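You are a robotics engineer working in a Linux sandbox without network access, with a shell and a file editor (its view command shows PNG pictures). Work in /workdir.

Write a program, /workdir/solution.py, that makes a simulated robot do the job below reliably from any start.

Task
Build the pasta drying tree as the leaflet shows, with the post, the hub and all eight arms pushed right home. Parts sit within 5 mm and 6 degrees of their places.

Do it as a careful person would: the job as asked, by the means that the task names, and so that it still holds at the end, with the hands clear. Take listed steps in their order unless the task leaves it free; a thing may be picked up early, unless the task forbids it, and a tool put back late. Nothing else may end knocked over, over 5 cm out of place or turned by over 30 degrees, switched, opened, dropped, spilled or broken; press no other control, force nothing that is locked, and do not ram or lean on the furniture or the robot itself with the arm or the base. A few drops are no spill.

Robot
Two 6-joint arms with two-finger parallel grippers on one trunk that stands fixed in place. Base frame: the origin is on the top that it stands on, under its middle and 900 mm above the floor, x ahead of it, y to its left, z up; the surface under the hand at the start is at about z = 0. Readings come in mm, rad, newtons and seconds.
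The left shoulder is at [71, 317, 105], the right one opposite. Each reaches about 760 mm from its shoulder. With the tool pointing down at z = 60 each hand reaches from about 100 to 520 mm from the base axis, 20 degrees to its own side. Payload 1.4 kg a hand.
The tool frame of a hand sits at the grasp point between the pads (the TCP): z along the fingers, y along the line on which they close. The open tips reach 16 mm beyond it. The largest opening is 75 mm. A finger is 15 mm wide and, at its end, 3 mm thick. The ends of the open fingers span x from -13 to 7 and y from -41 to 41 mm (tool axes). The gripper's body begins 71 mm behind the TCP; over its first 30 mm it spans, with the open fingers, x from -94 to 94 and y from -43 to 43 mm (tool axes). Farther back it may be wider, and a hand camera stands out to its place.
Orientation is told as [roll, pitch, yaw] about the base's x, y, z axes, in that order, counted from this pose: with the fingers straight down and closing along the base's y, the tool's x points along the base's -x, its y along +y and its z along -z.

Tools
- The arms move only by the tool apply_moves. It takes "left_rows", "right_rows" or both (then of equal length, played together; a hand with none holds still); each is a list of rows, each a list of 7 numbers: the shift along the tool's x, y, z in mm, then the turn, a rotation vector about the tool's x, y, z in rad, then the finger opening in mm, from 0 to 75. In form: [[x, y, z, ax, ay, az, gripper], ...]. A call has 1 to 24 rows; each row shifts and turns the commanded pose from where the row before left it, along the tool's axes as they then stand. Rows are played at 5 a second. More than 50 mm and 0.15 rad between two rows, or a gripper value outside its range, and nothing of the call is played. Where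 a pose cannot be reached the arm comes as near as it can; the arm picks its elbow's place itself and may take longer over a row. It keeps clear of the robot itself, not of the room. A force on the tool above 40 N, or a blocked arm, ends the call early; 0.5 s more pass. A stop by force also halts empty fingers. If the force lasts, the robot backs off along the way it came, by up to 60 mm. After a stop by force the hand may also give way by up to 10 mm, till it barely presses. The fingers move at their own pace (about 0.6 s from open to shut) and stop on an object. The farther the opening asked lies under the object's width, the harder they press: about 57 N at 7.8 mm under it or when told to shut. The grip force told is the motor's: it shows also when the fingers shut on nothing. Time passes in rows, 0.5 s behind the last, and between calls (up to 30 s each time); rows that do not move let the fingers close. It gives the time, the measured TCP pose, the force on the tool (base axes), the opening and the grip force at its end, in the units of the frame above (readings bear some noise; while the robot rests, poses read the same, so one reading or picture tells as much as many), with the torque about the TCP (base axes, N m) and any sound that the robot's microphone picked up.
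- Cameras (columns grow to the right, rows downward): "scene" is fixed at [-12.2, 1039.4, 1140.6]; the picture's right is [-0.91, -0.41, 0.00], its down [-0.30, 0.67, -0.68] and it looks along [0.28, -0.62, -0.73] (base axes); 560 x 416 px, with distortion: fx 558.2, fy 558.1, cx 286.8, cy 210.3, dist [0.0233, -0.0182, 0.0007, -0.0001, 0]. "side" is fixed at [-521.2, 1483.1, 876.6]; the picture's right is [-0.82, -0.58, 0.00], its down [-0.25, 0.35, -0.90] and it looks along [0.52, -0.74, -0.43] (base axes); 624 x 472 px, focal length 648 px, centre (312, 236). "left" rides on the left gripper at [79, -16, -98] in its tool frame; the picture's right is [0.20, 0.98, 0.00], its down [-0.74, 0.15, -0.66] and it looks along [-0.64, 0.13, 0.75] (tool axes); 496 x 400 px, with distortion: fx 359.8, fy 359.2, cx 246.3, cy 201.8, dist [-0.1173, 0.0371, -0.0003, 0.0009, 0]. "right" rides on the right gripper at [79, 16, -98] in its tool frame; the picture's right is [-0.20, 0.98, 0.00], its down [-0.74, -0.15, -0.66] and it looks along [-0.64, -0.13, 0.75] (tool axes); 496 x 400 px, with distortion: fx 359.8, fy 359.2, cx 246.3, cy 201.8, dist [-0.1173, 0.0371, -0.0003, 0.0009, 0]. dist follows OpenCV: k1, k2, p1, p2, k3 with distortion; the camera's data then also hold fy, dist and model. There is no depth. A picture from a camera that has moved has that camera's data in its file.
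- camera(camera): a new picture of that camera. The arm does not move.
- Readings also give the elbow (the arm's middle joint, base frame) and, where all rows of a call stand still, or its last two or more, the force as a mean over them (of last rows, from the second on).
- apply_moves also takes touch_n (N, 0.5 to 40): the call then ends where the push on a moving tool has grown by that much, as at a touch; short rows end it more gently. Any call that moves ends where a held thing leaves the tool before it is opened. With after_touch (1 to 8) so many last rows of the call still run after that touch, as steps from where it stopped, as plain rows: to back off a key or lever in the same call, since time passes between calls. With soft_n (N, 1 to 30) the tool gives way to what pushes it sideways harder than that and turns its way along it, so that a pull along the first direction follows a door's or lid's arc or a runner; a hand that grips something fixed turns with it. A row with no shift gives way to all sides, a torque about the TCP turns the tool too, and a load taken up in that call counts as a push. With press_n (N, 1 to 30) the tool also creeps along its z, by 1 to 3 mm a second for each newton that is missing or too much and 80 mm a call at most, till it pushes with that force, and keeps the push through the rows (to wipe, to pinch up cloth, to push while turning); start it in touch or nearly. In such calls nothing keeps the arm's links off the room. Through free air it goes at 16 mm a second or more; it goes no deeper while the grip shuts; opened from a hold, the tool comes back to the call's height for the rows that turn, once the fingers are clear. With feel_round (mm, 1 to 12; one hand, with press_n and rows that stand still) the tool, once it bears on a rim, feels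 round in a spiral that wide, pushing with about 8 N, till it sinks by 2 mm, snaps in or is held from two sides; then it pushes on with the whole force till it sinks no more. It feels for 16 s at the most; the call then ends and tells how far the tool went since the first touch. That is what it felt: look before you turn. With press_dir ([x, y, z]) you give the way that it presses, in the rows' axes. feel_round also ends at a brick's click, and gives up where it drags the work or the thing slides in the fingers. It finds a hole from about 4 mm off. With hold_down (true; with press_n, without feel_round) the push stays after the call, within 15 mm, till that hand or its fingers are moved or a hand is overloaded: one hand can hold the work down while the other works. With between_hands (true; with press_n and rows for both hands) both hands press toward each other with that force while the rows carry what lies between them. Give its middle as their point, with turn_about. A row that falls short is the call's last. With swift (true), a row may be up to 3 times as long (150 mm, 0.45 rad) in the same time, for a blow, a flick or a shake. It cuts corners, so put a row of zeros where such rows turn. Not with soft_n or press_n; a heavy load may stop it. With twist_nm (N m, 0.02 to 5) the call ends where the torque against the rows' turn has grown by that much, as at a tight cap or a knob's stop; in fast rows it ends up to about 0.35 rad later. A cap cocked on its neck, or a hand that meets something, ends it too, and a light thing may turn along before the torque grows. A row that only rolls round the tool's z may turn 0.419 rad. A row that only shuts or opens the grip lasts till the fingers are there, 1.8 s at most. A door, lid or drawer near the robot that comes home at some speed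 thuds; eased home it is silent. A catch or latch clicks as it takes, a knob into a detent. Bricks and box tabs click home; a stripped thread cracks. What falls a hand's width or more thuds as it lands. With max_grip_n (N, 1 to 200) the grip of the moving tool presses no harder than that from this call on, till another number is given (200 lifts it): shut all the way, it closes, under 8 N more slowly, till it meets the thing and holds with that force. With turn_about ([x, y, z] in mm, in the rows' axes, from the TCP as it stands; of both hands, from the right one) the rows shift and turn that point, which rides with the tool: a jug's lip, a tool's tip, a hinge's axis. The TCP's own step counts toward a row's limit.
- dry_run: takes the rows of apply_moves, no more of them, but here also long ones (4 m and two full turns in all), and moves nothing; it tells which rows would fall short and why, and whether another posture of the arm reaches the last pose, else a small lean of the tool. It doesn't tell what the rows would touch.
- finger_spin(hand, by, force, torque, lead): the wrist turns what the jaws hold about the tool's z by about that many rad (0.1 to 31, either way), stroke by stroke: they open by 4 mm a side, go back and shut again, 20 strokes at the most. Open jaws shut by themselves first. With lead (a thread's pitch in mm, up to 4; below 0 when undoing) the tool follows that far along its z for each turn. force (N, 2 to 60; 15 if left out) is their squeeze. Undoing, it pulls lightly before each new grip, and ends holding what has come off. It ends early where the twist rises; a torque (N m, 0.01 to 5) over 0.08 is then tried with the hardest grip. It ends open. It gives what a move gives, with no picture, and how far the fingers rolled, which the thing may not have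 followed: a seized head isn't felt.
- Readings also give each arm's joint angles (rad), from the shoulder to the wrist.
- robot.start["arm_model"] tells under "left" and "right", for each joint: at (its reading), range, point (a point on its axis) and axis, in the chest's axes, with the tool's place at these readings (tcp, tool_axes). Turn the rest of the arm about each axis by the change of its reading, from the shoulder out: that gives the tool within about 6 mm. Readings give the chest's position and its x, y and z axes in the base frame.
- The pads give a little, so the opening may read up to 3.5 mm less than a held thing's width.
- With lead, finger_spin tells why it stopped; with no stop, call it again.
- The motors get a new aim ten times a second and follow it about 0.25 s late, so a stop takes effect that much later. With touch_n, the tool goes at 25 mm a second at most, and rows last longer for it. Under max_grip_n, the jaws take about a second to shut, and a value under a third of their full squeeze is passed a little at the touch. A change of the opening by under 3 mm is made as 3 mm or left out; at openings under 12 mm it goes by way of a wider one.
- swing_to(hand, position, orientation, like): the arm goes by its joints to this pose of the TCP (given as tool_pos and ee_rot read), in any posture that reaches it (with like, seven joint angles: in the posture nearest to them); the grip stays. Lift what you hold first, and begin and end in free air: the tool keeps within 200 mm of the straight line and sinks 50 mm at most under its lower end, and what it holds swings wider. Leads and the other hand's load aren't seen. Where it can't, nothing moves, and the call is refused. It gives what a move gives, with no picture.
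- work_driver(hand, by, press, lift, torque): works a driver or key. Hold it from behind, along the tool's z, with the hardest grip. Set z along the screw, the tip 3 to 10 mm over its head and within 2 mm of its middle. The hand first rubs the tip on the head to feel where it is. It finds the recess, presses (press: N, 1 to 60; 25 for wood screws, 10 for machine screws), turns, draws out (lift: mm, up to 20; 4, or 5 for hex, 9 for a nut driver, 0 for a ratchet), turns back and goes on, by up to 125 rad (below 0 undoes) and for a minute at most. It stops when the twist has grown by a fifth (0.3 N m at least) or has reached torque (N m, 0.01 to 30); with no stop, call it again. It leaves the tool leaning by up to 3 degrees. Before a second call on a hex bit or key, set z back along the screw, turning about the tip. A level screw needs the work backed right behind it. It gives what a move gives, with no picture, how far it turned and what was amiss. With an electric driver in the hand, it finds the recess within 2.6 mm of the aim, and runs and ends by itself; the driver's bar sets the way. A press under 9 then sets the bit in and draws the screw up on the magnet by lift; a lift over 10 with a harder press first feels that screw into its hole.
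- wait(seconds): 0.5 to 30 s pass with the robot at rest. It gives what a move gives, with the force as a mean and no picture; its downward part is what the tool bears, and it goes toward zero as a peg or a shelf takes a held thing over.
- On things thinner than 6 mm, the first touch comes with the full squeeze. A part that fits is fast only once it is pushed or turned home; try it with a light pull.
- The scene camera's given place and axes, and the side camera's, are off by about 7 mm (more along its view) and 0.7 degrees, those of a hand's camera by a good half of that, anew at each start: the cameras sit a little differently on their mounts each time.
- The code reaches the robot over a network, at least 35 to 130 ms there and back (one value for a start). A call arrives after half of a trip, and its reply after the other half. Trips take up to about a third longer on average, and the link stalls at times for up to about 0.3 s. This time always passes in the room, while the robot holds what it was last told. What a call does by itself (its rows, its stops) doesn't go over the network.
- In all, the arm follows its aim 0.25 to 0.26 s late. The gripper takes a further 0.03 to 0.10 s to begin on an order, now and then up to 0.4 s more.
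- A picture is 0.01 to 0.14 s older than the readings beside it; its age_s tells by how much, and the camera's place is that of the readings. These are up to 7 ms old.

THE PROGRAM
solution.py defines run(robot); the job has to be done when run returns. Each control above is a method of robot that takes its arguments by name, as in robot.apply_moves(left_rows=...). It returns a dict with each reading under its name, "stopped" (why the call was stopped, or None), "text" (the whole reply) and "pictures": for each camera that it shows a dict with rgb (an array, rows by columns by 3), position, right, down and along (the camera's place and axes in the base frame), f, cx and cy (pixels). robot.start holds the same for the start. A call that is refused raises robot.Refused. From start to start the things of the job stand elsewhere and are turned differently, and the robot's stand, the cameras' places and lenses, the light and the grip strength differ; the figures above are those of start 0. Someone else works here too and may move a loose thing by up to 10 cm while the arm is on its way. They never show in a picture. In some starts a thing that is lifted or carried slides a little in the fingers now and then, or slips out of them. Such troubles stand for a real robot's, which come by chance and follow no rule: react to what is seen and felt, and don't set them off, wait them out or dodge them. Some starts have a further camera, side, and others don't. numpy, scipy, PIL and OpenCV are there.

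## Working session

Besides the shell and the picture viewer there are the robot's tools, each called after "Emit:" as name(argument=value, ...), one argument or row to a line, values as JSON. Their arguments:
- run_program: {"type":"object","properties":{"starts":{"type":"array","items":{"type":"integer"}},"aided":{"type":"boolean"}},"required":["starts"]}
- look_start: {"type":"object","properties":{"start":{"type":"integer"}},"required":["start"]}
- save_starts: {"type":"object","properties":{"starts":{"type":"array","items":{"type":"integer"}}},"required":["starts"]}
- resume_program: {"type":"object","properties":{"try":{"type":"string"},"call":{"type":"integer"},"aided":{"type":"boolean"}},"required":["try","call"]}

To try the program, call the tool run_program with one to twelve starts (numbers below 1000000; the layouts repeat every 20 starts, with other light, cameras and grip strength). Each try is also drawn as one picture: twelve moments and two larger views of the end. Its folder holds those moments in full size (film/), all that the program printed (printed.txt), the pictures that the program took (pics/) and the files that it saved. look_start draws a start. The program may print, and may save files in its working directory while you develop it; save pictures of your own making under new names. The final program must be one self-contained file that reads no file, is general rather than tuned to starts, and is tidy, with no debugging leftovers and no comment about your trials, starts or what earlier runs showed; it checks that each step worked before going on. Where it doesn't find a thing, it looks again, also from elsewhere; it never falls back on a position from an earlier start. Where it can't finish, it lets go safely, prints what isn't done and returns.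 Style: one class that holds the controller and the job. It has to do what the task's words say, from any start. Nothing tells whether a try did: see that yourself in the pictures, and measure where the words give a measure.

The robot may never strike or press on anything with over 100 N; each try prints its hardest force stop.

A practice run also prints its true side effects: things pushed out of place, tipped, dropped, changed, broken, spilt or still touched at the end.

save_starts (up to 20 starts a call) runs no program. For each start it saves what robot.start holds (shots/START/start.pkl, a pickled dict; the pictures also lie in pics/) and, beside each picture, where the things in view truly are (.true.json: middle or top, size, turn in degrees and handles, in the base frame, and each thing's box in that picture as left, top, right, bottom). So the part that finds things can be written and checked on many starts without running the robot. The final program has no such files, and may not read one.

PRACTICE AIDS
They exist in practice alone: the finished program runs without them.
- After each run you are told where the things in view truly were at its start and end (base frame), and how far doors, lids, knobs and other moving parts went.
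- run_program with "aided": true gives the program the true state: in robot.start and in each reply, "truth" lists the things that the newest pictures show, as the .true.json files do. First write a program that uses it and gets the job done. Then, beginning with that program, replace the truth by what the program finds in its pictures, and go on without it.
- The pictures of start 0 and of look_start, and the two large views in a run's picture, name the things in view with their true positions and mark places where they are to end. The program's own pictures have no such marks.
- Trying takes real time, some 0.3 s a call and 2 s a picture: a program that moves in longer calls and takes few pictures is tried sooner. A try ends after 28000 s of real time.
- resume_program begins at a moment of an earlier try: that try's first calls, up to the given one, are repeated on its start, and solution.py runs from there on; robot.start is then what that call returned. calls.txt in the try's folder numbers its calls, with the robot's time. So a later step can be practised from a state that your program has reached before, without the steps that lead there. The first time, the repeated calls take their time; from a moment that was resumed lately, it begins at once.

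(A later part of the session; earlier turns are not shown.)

```bash
cd /workdir; cat src/1_kin.py src/2_vis.py
```

```text
    # ---------------------------------------------------------------- kinematics

    def make_arm(self, name):
        """Link lengths, joint limits and collision spheres from the robot's own arm model."""
        start = self.robot.start
        model = {key: np.array(value) for key, value in start['arm_model'][name].items()}
        chest = pose(np.array(start['chest axes']).T, start['chest position'])
        point = carry(chest, model['point'][JOINTS])
        axis = unit(model['axis'][JOINTS] @ chest[:3, :3].T)
        tool = chest @ twist(untwist(pose(model['tool_axes'].T, model['tcp'])))
        wrist = point[5] + axis[5] * ((point[4] - point[5]) @ axis[5])
        lengths = [norm((point[1] - point[0])[:2]), norm(point[2] - point[1]),
                   norm(point[3] - point[2]), norm(wrist - point[3]), 0]
        flange = spin(Y, pi / 2) @ shift((tool[:3, 3] - wrist) @ tool[:3, :3])
        links = [shift([*point[0][:2], point[1][2]])] + [shift(d * X) for d in lengths] + [flange]
        arm = Rec(name=name, kind='hand', links=links, slots=self.reserve(len(ARM_ERRORS)),
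                  errors=USUAL_ERRORS.copy(), way=np.zeros(6), trim=np.zeros(6), grip=75.0, held=None)
        q = self.solve(arm, tool)
        frames = self.chain(arm, q)
        sign = np.sign([frames[k][:3, :3] @ AXES[k] @ axis[k] for k in range(6)])
        arm.limits = np.sort(q + sign * (model['range'][JOINTS].T - model['at'][JOINTS]), 0)
        arm.limits[0, 2] = radians(8)  # the elbow stays bent one way
        upper, fore, hand = lengths[1:4]
        knee = [14, 0, 58]
        arm.balls = [beads([0, 0, -85], [15, 0, 0], 45), beads(40 * X, upper * X, 38),
                     np.vstack([beads(0 * X, knee, 42), beads(knee, fore * X, 34)]),
                     np.vstack([beads(-12 * Y, 12 * Y, 36), beads(35 * X, hand * X, 36),
                                beads([hand, 0, 45], [hand, 0, 62], 37)])]
        reading = self.reading(start, name)
        arm.lens = inv(reading) @ self.camera_pose(start['pictures'][name])
        arm.q = arm.goal = arm.sent = self.solve(arm, reading)
        return arm

    @staticmethod
    def reading(reply, name):
        turn = Rotation.from_euler('xyz', reply[name + '_ee_rot']).as_matrix()
        return pose(turn, reply[name + '_tool_pos']) @ DOWN

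    @staticmethod
    def camera_pose(picture):
        axes = np.array([picture['right'], picture['down'], picture['along']]).T
        return twist(untwist(pose(axes, picture['position'])))

    @staticmethod
    def chain(arm, q, T=np.eye(4)):
        """Frames of the six links and the tool of a flawless arm."""
        frames = []
        for k in range(6):
            T = T @ arm.links[k] @ spin(AXES[k], q[..., k])
            frames.append(T)
        return frames + [T @ arm.links[6]]

    @staticmethod
    def solve(arm, T):
        """Joint angles of a flawless arm; out of reach, the elbow comes out straight."""
        wrist = T @ inv(arm.links[6])
        x, y, z = np.moveaxis(wrist[..., :3, 3] - arm.links[0][:3, 3], -1, 0)
        azimuth = np.arctan2(y, x)
        R = spin(Z, -azimuth) @ wrist
        yaw, pitch = np.arcsin(R[..., 1, 0].clip(-1, 1)), np.arctan2(-R[..., 2, 0], R[..., 0, 0])
        offset, upper, fore, hand = (link[0, 3] for link in arm.links[1:5])
        r, z = np.hypot(x, y) - offset - hand * np.cos(pitch), z + hand * np.sin(pitch)
        bend = np.arccos(np.clip((r * r + z * z - upper ** 2 - fore ** 2) / (2 * upper * fore), -1, 1))
        lift = -np.arctan2(z, r) - np.arctan2(fore * np.sin(bend), upper + fore * np.cos(bend))
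        R = spin(Z, -yaw) @ spin(Y, -pitch) @ R
        roll = np.arctan2(R[..., 2, 1], R[..., 1, 1])
        return np.stack([azimuth, lift, bend, pitch - lift - bend, yaw, roll], -1)

    @staticmethod
    def torques(frames, point, force):
        """Joint torques (N m) from a force at a point."""
        return np.stack([(np.cross(point - F[..., :3, 3], force) * (F[..., :3, :3] @ a)).sum(-1)
                         for F, a in zip(frames, AXES)], -1) / 1000

    def error_terms(self, arm, q):
        """What the five kinds of joint error are multiplied by."""
        frames = self.chain(arm, q)
        torque = sum(
            self.torques(frames, carry(frames[k], [centre])[..., 0, :], -9.81 * mass * Z)
            * (np.arange(6) <= k) for k, mass, centre in MASSES)
        return np.stack(np.broadcast_arrays(1.0, torque, np.tanh(torque / 0.05), arm.way, 1.0), -2)

    def joint_errors(self, arm, q):
        return (self.error_terms(arm, q) * arm.errors[:30].reshape(5, 6)).sum(-2)

    @staticmethod
    def base(arm):
        return arm.links[0] @ twist(arm.errors[BASE]) @ inv(arm.links[0])

    def frames(self, arm, q):
        """Where the links and the tool truly are at the reading q."""
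        return self.chain(arm, q + self.joint_errors(arm, q), self.base(arm))

    def aim(self, arm, T):
        """The reading at which the tool truly is at T."""
        q = self.solve(arm, inv(self.base(arm)) @ T)
        return q - self.joint_errors(arm, q - self.joint_errors(arm, q))

    @staticmethod
    def slack(arm, q):
        """Angle left to the nearest joint limit."""
        return np.minimum(q - arm.limits[0], arm.limits[1] - q).min(-1)

    # ---------------------------------------------------------------- the filter

    def where(self, thing):
        """Pose of a hand or a part. A part's T is relative to the hand or part that bears it."""
        if thing is None:
            return np.eye(4)
        if thing.kind == 'hand':
            return self.frames(thing, thing.q)[6]
        return self.where(thing.parent) @ thing.T

    def eye(self, arm):
        return self.where(arm) @ self.mount(arm)

    @staticmethod
    def mount(arm):
        return arm.lens @ twist(arm.errors[MOUNT])

    def motion(self, thing):
        """How a hand or part moves with each entry of the state (6 x size)."""
        if thing is not None and thing.kind != 'hand':
            G = self.motion(thing.parent)
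            G[:, thing.slots] += screw(self.where(thing))
            return G
        G = np.zeros((6, self.size))
        if thing is not None:
            joints = np.array([screw(F)[:, 3:] @ a for F, a in zip(self.frames(thing, thing.q), AXES)])
            G[:, thing.slots[:30]] = np.tile(joints.T, 5) * self.error_terms(thing, thing.q).ravel()
            G[:, thing.slots[BASE]] = screw(thing.links[0])
        return G

    def nudge(self, step):
        for arm in self.arms:
            arm.errors = arm.errors + step[arm.slots]
        for part in self.known():
            part.T = part.T @ twist(step[part.slots])

    def known(self):
        return [part for part in self.parts if part.T is not None]

    def put(self, part, parent, T, mm, degrees):
        """Starts a part afresh at T on its parent, with this spread along and about its axes."""
        part.parent, part.T = parent, T
        self.cov[part.slots] = self.cov[:, part.slots] = 0
        self.loosen(part, mm, degrees)

    def attach(self, part, parent, turn=np.eye(4)):
        """Lets another hand or part bear a part. A turn renames the axes of a symmetric part."""
        T = self.where(part) @ turn
        A = np.eye(self.size)
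        A[part.slots] = inv(screw(T)) @ (self.motion(part) - self.motion(parent))
        self.cov = A @ self.cov @ A.T
        part.parent, part.T = parent, inv(self.where(parent)) @ T

    def loosen(self, part, mm, degrees, about=np.eye(4)):
        """Allows for the part having moved, along and about the axes of a frame on it."""
        spread = screw(about) * np.r_[np.ones(3) * mm, np.ones(3) * radians(degrees)]
        self.cov[np.ix_(part.slots, part.slots)] += spread @ spread.T

    def note(self, reply):
        """Takes in new readings. An arm that has moved forgets its posture-bound error."""
        self.reply = reply
        for arm in self.arms:
            q = self.solve(arm, self.reading(reply, arm.name))
            keep = np.exp(-norm(q - arm.q) / 0.8)
            slots = arm.slots[DRIFT]
            self.cov[slots] *= keep
            self.cov[:, slots] *= keep
            self.cov[slots, slots] += (1 - keep ** 2) * ARM_ERRORS[DRIFT] ** 2
            arm.errors[DRIFT] *= keep
            arm.way = np.clip(arm.way + (q - arm.q) / radians(0.15), -1, 1)
            arm.q, arm.width = q, reply[arm.name + '_gripper_width']

    # ---------------------------------------------------------------- vision

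    @staticmethod
    def shot(arm, picture):
        image = picture['rgb'].astype(np.float32)
        return Rec(arm=arm, image=image, holes=True, size=np.array(image.shape[1::-1]), f=picture['f'],
                   focal=np.array([picture['f'], picture.get('fy', picture['f'])]),
                   centre=np.array([picture['cx'], picture['cy']]),
                   dist=picture.get('dist', np.zeros(5)))

    @staticmethod
    def pixels(shot, points):
        """Pixels of points in the camera's frame."""
        x, y = np.moveaxis(points[..., :2] / np.maximum(points[..., 2:], 1), -1, 0)
        k1, k2, p1, p2, k3 = shot.dist
        r = np.minimum(x * x + y * y, 1.5)
        gain = 1 + r * (k1 + r * (k2 + r * k3))
        return shot.centre + shot.focal * np.stack([x * gain + 2 * p1 * x * y + p2 * (r + 2 * x * x),
                                                    y * gain + 2 * p2 * x * y + p1 * (r + 2 * y * y)], -1)

    @staticmethod
    def colours(shot, pixels):
        u, v = np.moveaxis(pixels.astype(np.float32), -1, 0)
        return cv2.remap(shot.image, u.copy(), v.copy(), cv2.INTER_LINEAR, borderMode=cv2.BORDER_REPLICATE)

    @staticmethod
    def likeness(kind, colours):
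        """A measure that is higher on that kind of surface than around it."""
        red, green, blue = np.moveaxis(colours, -1, 0)
        if kind == 'wood':
            return 3 * (red - (green + blue) / 2) / (red + green + blue + 60)
        if kind == 'red':
            return 3 * (red - green) / (red + green + blue + 60)
        return -0.5 * np.log(colours.max(-1) + 30)

    @staticmethod
    def finger_solids(width):
        """Three convex pieces for each finger, and the gripper's body."""
        solids = [np.array([[x, side * (width / 2 + y), z] for x0, x1, y0, y1, z in FINGER[k:k + 2]
                            for x, y in ((x0, y0), (x1, y0), (x1, y1), (x0, (y0 + y1) / 2 - 1.4))])
                  for side in (-1, 1) for k in range(3)]
        return solids + [np.vstack([square(1, z) * [54, 66, 1] - 40 * X for z in (-66, -90)])]

    @staticmethod
    def hull(points):
        """The outline of a convex solid in the camera's frame, as far as it is in front."""
        front, back = points[points[:, 2] >= 15], points[points[:, 2] < 15]
        if len(front) < 3:
            return None
        if len(back):
            way = unit(back.mean(0) - front.mean(0))
            front = np.vstack([front, front + way * (15 - front[:, 2:]) / way[2]])
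        flat = (1000 * front[:, :2] / front[:, 2:]).astype(np.float32)
        return front[cv2.convexHull(flat, returnPoints=False)[:, 0]]

    @staticmethod
    def beyond(outline, points):
        """How far (rad) points are seen outside an outline."""
        sides = unit(np.cross(np.roll(outline, -1, 0), outline))
        return (unit(points) @ sides.T).max(1)

    @staticmethod
    def trace(outline, step):
        """Points along an outline, evenly spaced as seen, and the outline's direction there."""
        ahead = np.roll(outline, -1, 0)
        lengths = norm(unit(ahead) - unit(outline), axis=1)
        ends = np.cumsum(lengths)
        at = np.arange(step / 2, ends[-1], step)
        k = np.searchsorted(ends, at)
        t = 1 - (ends[k] - at) / lengths[k]
        a, b = norm(outline[k], axis=1), norm(ahead[k], axis=1)
        t = t * a / (t * a + (1 - t) * b)
        return outline[k] + t[:, None] * (ahead - outline)[k], unit(ahead - outline)[k]

    def outlines(self, shot):
        """Outlines of the own fingers and of all parts and their holes, in the camera's frame."""
        arm = shot.arm
        view, found = inv(self.eye(arm)), []
        for k, solid in enumerate(self.finger_solids(arm.width)):
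            kind = 'finger' if k in (0, 1, 3, 4) else 'mask'
            found.append((arm, kind, self.hull(carry(inv(self.mount(arm)), solid))))
        for part in self.known():
            T = view @ self.where(part)
            for kind, solid in KIT[part.kind].solids:
                behind = kind == 'red' and inv(T)[2, 3] < HOLE_LEVEL
                found.append((part, 'mask' if behind else kind, self.hull(carry(T, solid))))
            for face, rim in KIT[part.kind].holes:
                face = T @ face
                if shot.holes and face[2, 3] > 40 and unit(face[:3, 3]) @ face[:3, 2] < -0.4:
                    found.append((part, 'hole', self.hull(carry(face, rim))))
        return [Rec(owner=owner, kind=kind, line=line) for owner, kind, line in found
                if line is not None and len(line) > 2]

    @staticmethod
    def screened(eye, points, balls):
        """Which points are hidden from the eye by spheres."""
        points, centres = points - eye, balls[:, :3] - eye
        ahead = unit(points) @ centres.T
        along = np.clip(ahead, 0, norm(points, axis=1)[:, None])
        return ((centres ** 2).sum(1) + along ** 2 - 2 * along * ahead < (balls[:, 3] + 1) ** 2).any(1)

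    def in_view(self, shot, points):
        """Which points lie in the picture and not behind a robot arm."""
        pixels = self.pixels(shot, points)
        seen = (points[:, 2] > 20) & (pixels > 4).all(1) & (pixels < shot.size - 5).all(1)
        arm, other = shot.arm, self.other(shot.arm)
        balls = np.vstack(self.balls(arm, arm.q)[:2] + self.balls(other, other.q, other.width))
        seen[seen] = ~self.screened(0, points[seen], carry_balls(inv(self.eye(arm)), balls))
        return seen

    def edges(self, shot, things):
        """Visible edge points of these things, each with how it shifts across the edge."""
        arm, outlines = shot.arm, self.outlines(shot)
        eye, eye_motion, edges = self.eye(arm), self.motion(arm), []
        eye_motion[:, arm.slots[MOUNT]] = screw(eye)
        for shape in outlines:
            if shape.kind == 'mask' or shape.owner not in things:
                continue
            points, ways = self.trace(shape.line, (2.5 if shape.kind == 'hole' else 4) / shot.f)
            seen = self.in_view(shot, points)
            for other in outlines:
                if other is not shape and seen.any() and self.may_hide(other, shape):
                    margin = 5 if other.owner is arm and shape.owner is not arm else 2.5
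                    seen[seen] = self.beyond(other.line, points[seen]) > margin / shot.f
            if not seen.any():
                continue
            points, ways = points[seen], ways[seen]
            pixels = self.pixels(shot, points)
            slopes = np.stack([(self.pixels(shot, points + 0.01 * a) - pixels) / 0.01 for a in (X, Y, Z)], -1)
< truncated 67 characters >, ::-1] * [1, -1]
            push = np.einsum('ni,nij->nj', normals, slopes) @ eye[:3, :3].T
            J = np.c_[push, np.cross(carry(eye, points), push)] @ (self.motion(shape.owner) - eye_motion)
            bias = shape.kind in ('wood', 'red')
            J[:, arm.slots[BIAS]] = bias
            noise = np.hypot(0.3, (0.4 if shape.kind == 'hole' else 0.12) * shot.f / points[:, 2])
            edges.append(Rec(owner=shape.owner, kind=shape.kind, normals=normals, J=J, noise=noise, points=points,
                             pixels=pixels + normals * bias * arm.errors[BIAS]))
        return edges

    @staticmethod
    def may_hide(other, shape):
        """Whether an edge is of no use where it overlaps this other outline."""
        if other.kind == 'hole':
            return False
        if shape.kind == 'finger':
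            return other.owner is shape.owner
        if shape.kind in ('hole', 'red'):
            return other.owner is not shape.owner and (
                other.owner.kind != 'foot' and (other.owner.kind, shape.owner.kind) != ('post', 'hub'))
        return True

    def profiles(self, shot, edge, reach):
        """Colours across an edge at half-pixel steps, and how like an edge each step is."""
        steps = np.arange(-2 * reach - 5, 2 * reach + 6) / 2
        across = edge.pixels[:, None] + steps[:, None] * edge.normals[:, None]
        aside = (edge.normals[:, ::-1] * [1, -1])[:, None]
        colours = sum(self.colours(shot, across + k * aside) for k in (-1, 0, 1)) / 3
        like = self.likeness(edge.kind, colours)
        return colours, like[:, 3:-7] - like[:, 7:-3]

    def locate_edge(self, shot, edge, reach):
        """Sets how far out each point's edge is in the picture, and whether there is one."""
        colours, response = self.profiles(shot, edge, reach)
        steps = np.arange(-2 * reach, 2 * reach + 1) / 2
        best = (response * np.exp(-0.5 * (steps / reach) ** 2)).argmax(1)
        rows = np.arange(len(best))
        window = colours[rows[:, None], best[:, None] + np.arange(11)]
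        inner, outer = window[:, :2].mean(1), window[:, -2:].mean(1)
        change = inner - outer
        share = np.einsum('nkc,nc->nk', window[:, 2:-2] - outer[:, None], change)
        share /= (change ** 2).sum(1)[:, None] + 1e-6
        edge.offset = steps[best] - 1.75 + 0.5 * share.clip(-0.1, 1.1).sum(1)
        found = (response[rows, best] > 0.09) & (norm(change, axis=1) > 22)
        edge.found = found & (sum(np.roll(found, k) for k in range(-3, 4)) >= 6)
        edge.wooden = self.likeness('wood', colours[:, [0, -1]]) > 0.16

    def lock_on(self, shot, edges):
        """The likeliest change of state that lays uncertain edges on those of the picture."""
        J = np.vstack([edge.J for edge in edges])
        values, vectors = np.linalg.eigh(self.cov)
        root = vectors * np.sqrt(values.clip(0))
        U, S, Vt = np.linalg.svd(J @ root, full_matrices=False)
        moves, reach = (U * S)[:, :8], 45
        spread = norm(moves, axis=1).max()
        if spread < 2:
            return np.zeros(self.size)
        response = np.vstack([self.profiles(shot, edge, reach)[1] for edge in edges]).clip(0, 0.25)
        mean, scatter = np.zeros(moves.shape[1]), 1.3 * np.eye(moves.shape[1])
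        for blur in np.geomspace(max(spread / 3, 2), 1.5, 5):
            smooth = cv2.dilate(response.astype(np.float32), np.ones((1, int(blur) * 2 + 1)))
            smooth = cv2.GaussianBlur(smooth, (0, 1), blur)
            draws = mean + self.rng.normal(size=(1500, len(mean))) @ scatter
            draws[0] = mean
            index = np.rint(2 * (draws @ moves.T + reach)).astype(int).clip(0, 4 * reach)
            score = smooth[np.arange(len(J)), index].sum(1) - 0.15 * (draws ** 2).sum(1)
            elite = draws[np.argsort(-score)[:30]]
            mean, scatter = elite[0], np.linalg.cholesky(np.cov(elite.T) + 1e-4 * np.eye(len(mean))).T
        return root @ (mean @ Vt[:len(mean)])

    def align(self, shot, things, search):
        """Moves the state until the things' edges match. Gives the edges and the new covariance."""
        total, cov = np.zeros(self.size), self.cov
        edges = self.edges(shot, things)
        if search and edges:
            total = self.lock_on(shot, edges)
            self.nudge(total)
        for reach in (9, 6, 4, 3, 3):
            edges = self.edges(shot, things)
            if not edges:
                break
            for edge in edges:
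                self.locate_edge(shot, edge, reach)
            J, offset, noise = (np.concatenate([getattr(edge, key) for edge in edges])
                                for key in ('J', 'offset', 'noise'))
            trust = np.concatenate([edge.found / (3 + edge.found.sum() / 25) for edge in edges])
            member = np.repeat(np.eye(len(edges)), [len(edge.J) for edge in edges], 0)
            step = np.zeros(self.size)
            for width in np.geomspace(reach / 2, max(0.7, reach / 6), 3):
                weight = trust / (noise * (1 + ((offset - J @ step) / np.hypot(width, noise)) ** 2)) ** 2
                # Each outline may also seem a third of a pixel too fat or thin as a whole.
                shared = member * weight[:, None]
                gain = J.T * weight - (J.T @ shared / (shared.sum(0) + 9)) @ shared.T
                info = gain @ J
                cov = np.linalg.solve(np.eye(self.size) + self.cov @ info, self.cov)
                step = cov @ (gain @ offset + info @ total) - total
            self.nudge(step)
            total += step
        return edges, (cov + cov.T) / 2

    def snapshot(self):
        return self.cov.copy(), [arm.errors for arm in self.arms], [part.T for part in self.parts]

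    def restore(self, snapshot):
        self.cov = snapshot[0].copy()
        for arm, errors in zip(self.arms, snapshot[1]):
            arm.errors = errors
        for part, T in zip(self.parts, snapshot[2]):
            part.T = T

    def fit(self, shot, things, search=True, strict=False):
        """Updates the filter from a picture. Gives the things that it confirms and refutes."""
        before, things, refuted = self.snapshot(), list(things), []
        while True:
            edges, cov = self.align(shot, things, search)
            support = np.array([self.support(thing, edges, strict) for thing in things])
            if not (support < (0.8 if strict else 0.55)).any():
                self.cov = cov
                return [thing for thing, share in zip(things, support) if share > 0], refuted
            refuted.append(things.pop(np.nanargmin(support)))
            self.restore(before)

    @staticmethod
    def support(thing, edges, strict):
        """The share of a thing's outline that is there, leaving out wood seen against wood.
        A bar's sides fit anywhere along it, so its ends count apart."""
        hits, counts = np.zeros(2), np.zeros(2)
        for edge in (edge for edge in edges if edge.owner is thing):
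            hit = edge.found & (abs(edge.offset) < 0.8 + edge.noise)
            counted = hit | ~edge.wooden.all(1) if edge.kind == 'wood' else hit
            end = abs(edge.J[:, thing.slots[2]]) > 0.25 if thing.kind in ('post', 'rod') else hit
            hits += hit.sum(), (edge.found & (abs(edge.offset) < 2.5) & end).sum()
            counts += counted.sum(), (counted & end).sum()
        if counts[0] < (30 if strict else 12):
            return np.nan
        if hits[1] < 2 and (strict or counts[1] > 5):
            return 0
        return hits[0] / counts[0]

    def best_pose(self, shot, part, poses):
        """Of poses with the same outline, takes the one whose holes the picture shows best."""
        scores = []
        for part.T in poses:
            rims = [self.profiles(shot, edge, 2)[1].max(1).clip(0, 0.25)
                    for edge in self.edges(shot, [part]) if edge.kind == 'hole']
            scores.append(np.concatenate(rims + [np.zeros(10)]).mean())
        part.T = poses[np.argmax(scores)]
        return max(scores) - min(scores)

    def top_view(self, shot, level, kind):
        """The picture laid flat at a height, 2 mm a cell: +1 on that kind of surface, -1 on
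        its ground, 0 where it is hidden or shows a known part. Also gives the place of cell (0, 0)."""
        grid = np.stack(np.broadcast_arrays(np.arange(40, 700, 2.0), np.arange(-560, 900, 2.0)[:, None],
                                            level), -1)
        points = carry(inv(self.eye(shot.arm)), grid)
        coarse = points[1::3, 1::3]
        free = self.in_view(shot, coarse.reshape(-1, 3)).reshape(coarse.shape[:2])
        free = np.pad(np.kron(free, np.ones((3, 3), bool)), (0, 2))[:len(grid), :grid.shape[1]]
        for shape in self.outlines(shot):
            if shape.kind != 'hole':
                free[free] = self.beyond(shape.line, points[free]) > 3 / shot.f
        colours = self.colours(shot, self.pixels(shot, points))
        like = self.likeness(kind, colours)
        if kind == 'wood':
            green = -self.likeness('red', colours)
            flat = free * (np.clip(10 * like - 0.5, 0, 1) - np.clip(15 * green - 0.6, 0, 1))
        else:
            flat = free * np.clip(10 * like - 5.5, -1, 1)
        x, y, w, h = cv2.boundingRect(free.astype(np.uint8))
        return flat[y:y + max(h, 1), x:x + max(w, 1)].astype(np.float32), grid[y, x]

    def spot_round(self, shot, level, kind, radius):
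        """The best guess, if any, for the middle of a disc at this height."""
        flat, corner = self.top_view(shot, level, kind)
        r = 2 * np.hypot(*np.mgrid[-60:61, -60:61]) / radius
        core, rim = (cv2.filter2D(flat, -1, mask / mask.sum(), borderType=cv2.BORDER_CONSTANT)
                     for mask in (r < 0.9, (r > 1.1) & (r < 1.1 + 16 / radius)))
        score = (core - rim) * (core > 0.55) * (rim < -0.35)
        row, column = np.unravel_index(score.argmax(), score.shape)
        return [corner + [2 * column, 2 * row, 0]] if score.max() > 0 else []

    def spot_bars(self, shot, level, length, width):
        """Guesses for the poses of bars that lie at this height, best first."""
        flat, corner = self.top_view(shot, level, 'wood')
        size, middle = int(np.hypot(*flat.shape)) + 60, (np.array(flat.shape[::-1]) - 1) / 2
        guesses = []
        for yaw in np.arange(0, pi, radians(2.5)):
            back = 1.0 * spin(Z, yaw)[:2, :3]
            back[:, 2] = middle - back[:, :2].sum(1) * size / 2
            turned = cv2.warpAffine(flat, back, (size, size), flags=cv2.INTER_LINEAR | cv2.WARP_INVERSE_MAP)
            strip, tip = cv2.blur(turned, (length // 4 * 2 - 1, 3)), cv2.blur(turned, (5, 3))
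            aside, ahead = int(0.4 * width + 2), length // 4 + 3
            flanks = -np.maximum(np.roll(strip, aside, 0), np.roll(strip, -aside, 0))
            ends = sum(np.roll(tip, k * (ahead - 7), 1) - np.roll(tip, k * ahead, 1) for k in (-1, 1))
            score = (np.minimum(strip, flanks) + 0.1 * ends) * (ends > 1) * (flanks > 0.3) * (strip > 0.45)
            for row, column in np.argwhere((score > 0) & (score == cv2.dilate(score, np.ones((15, 41))))):
                centre = corner + np.r_[2 * back @ [column, row, 1], 0]
                guesses.append((score[row, column], shift(centre) @ spin(Z, yaw) @ spin(Y, pi / 2)))
        best = []
        for _, T in sorted(guesses, key=lambda guess: -guess[0]):
            if all(norm(carry(inv(other), [T[:3, 3]])[0] / [99, 20, length / 2]) > 1 for other in best):
                best.append(T)
        return best

    def discover(self, shot):
        """Searches a picture for the parts whose place isn't known."""
        for kind in KIT:
            missing = [part for part in self.parts if part.kind == kind and part.T is None]
            if not missing:
                continue
            if kind == 'foot':
                guesses = [shift(p - 20 * Z) for p in self.spot_round(shot, BOARD + 20, 'wood', 80)]
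            elif kind == 'hub':
                guesses = [shift(p - KNOB_LEVEL * Z)
                           for p in self.spot_round(shot, BOARD + KNOB_LEVEL, 'red', 15)]
            else:
                guesses = self.spot_bars(shot, BOARD + 12, *((260, 24) if kind == 'post' else (170, 12)))
            for T in guesses:
                if missing and self.adopt(shot, missing[0], T):
                    missing.pop(0)

    def adopt(self, shot, part, T):
        """Tries a guess for a part that lies loose, and keeps it if the picture bears it out."""
        before = self.snapshot()
        height, tilt = (0.5, 0.15) if part.kind == 'foot' else (6, 2)
        self.put(part, None, T, 0, 0)
        self.loosen(part, [25, 25, height], [tilt, tilt, 8], about=pose(T[:3, :3].T))
        shot.holes = False
        good = part in self.fit(shot, [part], search=False, strict=True)[0]
        shot.holes = True
        if good and part.kind in ('foot', 'hub'):
            period = pi / 2 if part.kind == 'foot' else pi / 4
            good = self.best_pose(shot, part, part.T @ spin(Z, np.arange(-8, 8) / 16 * period)) > 0.03
            good = good and part in self.fit(shot, [part], search=False)[0]
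        if not good:
            self.restore(before)
        return good

    def root(self, part):
        """The lowest part of those that are joined with this one."""
        return self.root(part.parent) if part.parent in self.parts else part

    def shake(self, part, mm):
        """Allows for a part having slid in the fingers, or on the board."""
        if part.parent:
            self.loosen(part, np.array([1, 0.05, 1]) * mm, np.array([0.15, 1.2, 0.15]) * mm, inv(part.T))
        else:
            level = pose(self.where(part)[:3, :3].T)
            self.loosen(part, np.array([1, 1, 0.02]) * mm, np.array([0.02, 0.02, 0.5]) * mm, level)

    def snap(self, arm):
        return self.shot(arm, self.robot.camera(camera=arm.name)['pictures'][arm.name])

    def look(self, arm):
        """Takes a picture, updates all that it shows, and gives the parts that it confirms.
        A part that isn't where it was is sought close by; a loose one is else forgotten."""
        shot = self.snap(arm)
        seen, refuted = self.fit(shot, self.known())
        for root in [part for part in self.parts if part in map(self.root, refuted)]:
            before = self.snapshot()
            family = [part for part in self.known() if self.root(part) is root]
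            self.shake(root, 6)
            found, missed = self.fit(shot, family)
            if any(part in found for part in refuted):
                seen += found
            else:
                self.restore(before)
                if family == [root] and root.parent is None:
                    root.T = None
        missing = [part for part in self.parts if part.T is None]
        self.discover(shot)
        return seen + [part for part in missing if part.T is not None]
```

```bash
cd /workdir; cat src/3_move.py
```

```text
    # ---------------------------------------------------------------- planning

    @staticmethod
    def hand_balls(arm, width):
        side = -1 if arm.name == 'left' else 1
        balls = [beads([-44, 0, -180], [-44, 0, -110], 31), [[86, 17 * side, -106, 17]],
                 beads([-10, 3 * side, -118], [70, 15 * side, -108], 8)]
        balls += [beads([-78, y, -86], [-8, y, -86], 19) for y in (-27, 0, 27)]
        finger = np.vstack([[[0, 1.5, 11, 5.5], [1, 2.5, 2, 6], [-11, 2, 2, 5.5], [-1, 4, -10, 8],
                             [-20, 3, -10, 7], [-4, 7, -24, 11], [-29, 5, -24, 10]],
                            beads([-46, 9, -43], [-6, 11, -43], 13),
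                            beads([-66, 13, -62], [-5, 13, -60], 15)])
        return np.vstack(balls + [(finger + [0, width / 2, 0, 0]) * [1, s, 1, 1] for s in (-1, 1)])

    def balls(self, arm, q, width=None):
        """Spheres round the base, upper arm, forearm, wrist and hand. The hand is as it is now,
        with what it holds, or else empty and open by this width."""
        frames = self.frames(arm, q)
        hand = self.hand_balls(arm, arm.width if width is None else width)
        if arm.held and width is None:
            hand = np.vstack([hand, carry_balls(arm.held.T, KIT[arm.held.kind].balls)])
        return [carry_balls(T, balls) for T, balls in zip(frames[:4] + frames[6:], arm.balls + [hand])]

    @staticmethod
    def between(balls, others):
        """Smallest gap between two sets of spheres."""
        a, b = balls[..., :3], others[..., :3]
        squares = (a * a).sum(-1)[..., None] + (b * b).sum(-1)[..., None, :] - 2 * a @ b.swapaxes(-1, -2)
        return (np.sqrt(squares.clip(0)) - balls[..., 3:] - others[..., None, :, 3]).min((-1, -2))

    def part_gap(self, balls, ignore=()):
        """Smallest gap between spheres and the parts that no hand holds."""
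        gap = np.full(balls.shape[:-2], 99.0)
        for part in self.known():
            if part not in ignore and part.parent not in self.arms:
                x, y, z = np.moveaxis(carry(inv(self.where(part)), balls[..., :3]), -1, 0)
                for radius, z0, z1 in KIT[part.kind].hull:
                    out, over = np.hypot(x, y) - radius, np.maximum(z0 - z, z - z1)
                    apart = np.hypot(out.clip(0), over.clip(0)) + np.maximum(out, over).clip(None, 0)
                    gap = np.minimum(gap, (apart - balls[..., 3]).min(-1))
        return gap

    def room_gap(self, balls):
        """Smallest gap to the board, the robot's mast, the leaflet that leans back at the far
        side of the bench area and the clutter round that area."""
        x, y, z, radius = np.moveaxis(balls, -1, 0)
        (_, y0), (x1, y1) = self.bench
        sides = np.maximum.reduce([np.minimum(y - y0, y1 - y), z - 200, 180 - x])
        slope = np.minimum.reduce([0.85 * (x1 - x) + 0.52 * z, y - y0 - 150, y1 - 150 - y])
        front = np.maximum.reduce([x1 - x, z - 280, slope])
        mast = np.hypot((x - 20).clip(0), y) - 50
        return (np.minimum.reduce([sides, front, mast, np.where(radius < 7.5, z + 10, z) - BOARD]) - radius).min(-1)

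    def clearance(self, arm, q, ignore=(), width=None, alone=False, extra=()):
        """Smallest gap between the arm at q and anything else, extra spheres included."""
        base, upper, *outer = self.balls(arm, q, width=width)
        moving = np.concatenate(outer, -2)
        gaps = [self.room_gap(moving), self.part_gap(np.concatenate([upper, moving], -2), ignore),
                self.between(np.concatenate(outer[1:], -2), np.concatenate([base, upper], -2)) - 5]
        if len(extra):
            gaps.append(self.between(np.concatenate([upper, moving], -2), extra))
        if not alone:
            other = self.other(arm)
            gaps.append(self.between(moving, np.vstack(self.balls(other, other.q))) - 10)
        return np.minimum.reduce(gaps)

    def other(self, arm):
        return self.left if arm is self.right else self.right

    def margin(self, arm, tools, **options):
        """For rows of tool poses: the least room, in mm or in half degrees to a joint limit."""
        q = self.aim(arm, tools.reshape(-1, *tools.shape[-3:]))
        room = 2 * np.degrees(self.slack(arm, q)).min(-1)
        near = np.flatnonzero(room > 0)
        for k in np.array_split(near, 1 + len(near) * q.shape[1] // 150) if len(near) else ():
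            room[k] = np.minimum(room[k], self.clearance(arm, q[k], **options).min(-1))
        return room.reshape(tools.shape[:-3])

    def route(self, arm, goal):
        """A clear path of joint angles to the goal, by growing a random tree from either end."""
        ends = np.array([arm.goal, goal])
        room = self.clearance(arm, ends)

        def clear(a, b):
            q = np.linspace(a, b, int(norm((b - a) * LEVERS) / 14) + 2)
            away = norm((q[:, None] - ends) * LEVERS, axis=-1)
            return (self.clearance(arm, q) > np.minimum((room - 2 + away / 12).min(1), 22)).all()

        trees = [[[end]] for end in ends]
        path = list(ends) if clear(*ends) else None
        for k in range(0 if path else 1500):
            target = ends[0] + self.rng.random() * (goal - ends[0]) + self.rng.normal(size=6) * (0.25 + k / 500)
            target = target.clip(arm.limits[0] + 0.07, arm.limits[1] - 0.07)
            grown, facing = (min(tree, key=lambda branch: norm((branch[-1] - target) * LEVERS))
                             for tree in (trees[k % 2], trees[1 - k % 2]))
            way = target - grown[-1]
            node = grown[-1] + way * min(1, self.rng.uniform(40, 220) / norm(way * LEVERS))
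            if clear(grown[-1], node):
                trees[k % 2].append(grown + [node])
                if clear(node, facing[-1]):
                    path = (grown + [node] + facing[::-1])[::-1 if k % 2 else 1]
                    break
        if path is None:
            raise RuntimeError(f'no clear way for the {arm.name} arm')
        short = [0]
        while short[-1] < len(path) - 1:
            short.append(next(k for k in range(len(path) - 1, short[-1], -1)
                              if k == short[-1] + 1 or clear(path[short[-1]], path[k])))
        return [path[k] for k in short[1:]]

    def viewpoint(self, arm, points, distance, dislike, extra):
        """Joint angles from which the camera sees these points, along a line of sight that the
        function dislike rates low."""
        point = np.mean(points, 0)
        heading = np.arctan2(*(point - arm.links[0][:3, 3])[1::-1])
        yaw, pitch, roll, column, row, far = self.rng.uniform(
            [-2.4, -0.6, -2.2, -0.3, -0.4, 0.8], [2.4, 2.0, 2.2, 0.3, 0.05, 1.6], (30000, 6)).T
        eyes = spin(Z, heading + yaw) @ spin(Y, -pitch) @ DOWN @ spin(Z, roll) @ self.mount(arm)
        rays = np.einsum('nij,nj->ni', eyes[:, :3, :3], unit(np.c_[column, row, np.ones(len(row))]))
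        eyes[:, :3, 3] = point - distance * far[:, None] * rays
        q = self.aim(arm, eyes @ inv(self.mount(arm)))
        q, eyes, rays, far = (a[self.slack(arm, q) > 0.08] for a in (q, eyes, rays, far))
        seen = carry(inv(eyes), points).reshape(-1, 3)
        hidden = (abs(seen[:, :2]) > seen[:, 2:] * [0.66, 0.52]).any(1)
        for solid in self.finger_solids(arm.width):
            hidden |= self.beyond(self.hull(carry(inv(self.mount(arm)), solid)), seen) < 0.03
        hidden = hidden.reshape(len(q), len(points))
        cost = dislike(rays) + abs(far - 1) + norm((q - arm.q) * LEVERS, axis=1) / 3000
        order, other = np.argsort(cost + 2 * hidden.mean(1)), self.other(arm)
        screens = np.vstack(self.balls(other, other.q, other.width))
        clear = []
        for k in range(0, len(order), 100):
            batch = order[k:k + 100]
            clear += list(batch[self.clearance(arm, q[batch], extra=extra) > 22])
            if len(clear) > 40:
                break
        for k in clear:
            hidden[k] |= self.screened(eyes[k, :3, 3], points, screens)
        return q[min(clear, key=lambda k: cost[k] + 2 * hidden[k].mean())] if clear else None

    # ---------------------------------------------------------------- moving

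    def play(self, arm, path):
        """Sends joint commands as rows."""
        for k in range(0, len(path), 24):
            tools = self.chain(arm, np.vstack([arm.sent, path[k:k + 24]]))[6]
            steps = untwist(inv(tools[:-1]) @ tools[1:])
            rows = np.c_[steps, np.full(len(steps), arm.grip)].tolist()
            reply = self.robot.apply_moves(**{arm.name + '_rows': rows})
            arm.sent = path[k:k + 24][-1]
            self.note(reply)
            if reply['stopped'] or any('out of reach' in key for key in reply):
                arm.sent, arm.goal, arm.trim = arm.q, arm.q, np.zeros(6)
                raise RuntimeError(f"the move was stopped: {reply['stopped'] or 'out of reach'}")

    def follow(self, arm, waypoints, pace, rest=1):
        """Moves through joint waypoints at about pace mm a row."""
        arm.goal = waypoints[-1]
        nodes = np.vstack([arm.sent, np.clip(waypoints + arm.trim, *arm.limits + [[0.004], [-0.004]])])
        fine = np.vstack([nodes[:1]] + [np.linspace(a, b, 21)[1:] for a, b in zip(nodes, nodes[1:])])
        tools = self.chain(arm, fine)[6]
        steps = untwist(inv(tools[:-1]) @ tools[1:])
        length = np.cumsum(np.maximum(norm(steps[:, :3], axis=1), 230 * norm(steps[:, 3:], axis=1)) + 1e-6)
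        count = int(length[-1] / pace) + 1
        at = np.r_[np.arange(1, count + 1) / count, np.ones(rest)] * length[-1]
        self.play(arm, np.array([np.interp(at, np.r_[0, length], column) for column in fine.T]).T)

    def go(self, arm, goal):
        """Takes a clear way to these joint angles."""
        arm.trim = np.zeros(6)
        self.follow(arm, np.array(self.route(arm, goal)), 28, rest=2)
        if arm.held:
            self.shake(arm.held, 1.5)

    def straight(self, arm, T):
        """Joint waypoints of the straight line to the tool pose T."""
        start = self.frames(arm, arm.goal)[6]
        q = self.aim(arm, start @ twist(np.linspace(0, 1, 9)[1:, None] * untwist(inv(start) @ T)))
        if self.slack(arm, q).min() < 0:
            raise RuntimeError(f'the {arm.name} arm is at a joint limit')
        return q

    def slide(self, arm, T, pace=12.0):
        self.follow(arm, self.straight(arm, T), pace)

    def servo(self, arm, T, gain=0.6):
        """A short, slow move. Friction leaves the joints off their goals, so a share of the last
        miss is added to the commands."""
        arm.trim = arm.trim + gain * (arm.goal - arm.q)
        self.slide(arm, T, 4)

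    def fingers(self, arm, opening):
        arm.grip = float(opening)
        self.play(arm, np.tile(arm.sent, (4, 1)))

    def view(self, arm, points, distance, dislike, extra=()):
        """Looks at some points from a good place. Gives the parts that the picture confirms."""
        if arm.grip < 70:
            self.fingers(arm, 75)
        q = self.viewpoint(arm, np.asarray(points, float), distance, dislike, extra)
        if q is None:
            return []
        self.go(arm, q)
        return self.look(arm)

    def park(self, arm):
        goal = radians([70 * np.sign(arm.links[0][1, 3]), -120, 105, 75, 0, 0])
        if norm(arm.goal - goal) > 0.01:
            self.go(arm, goal)
```

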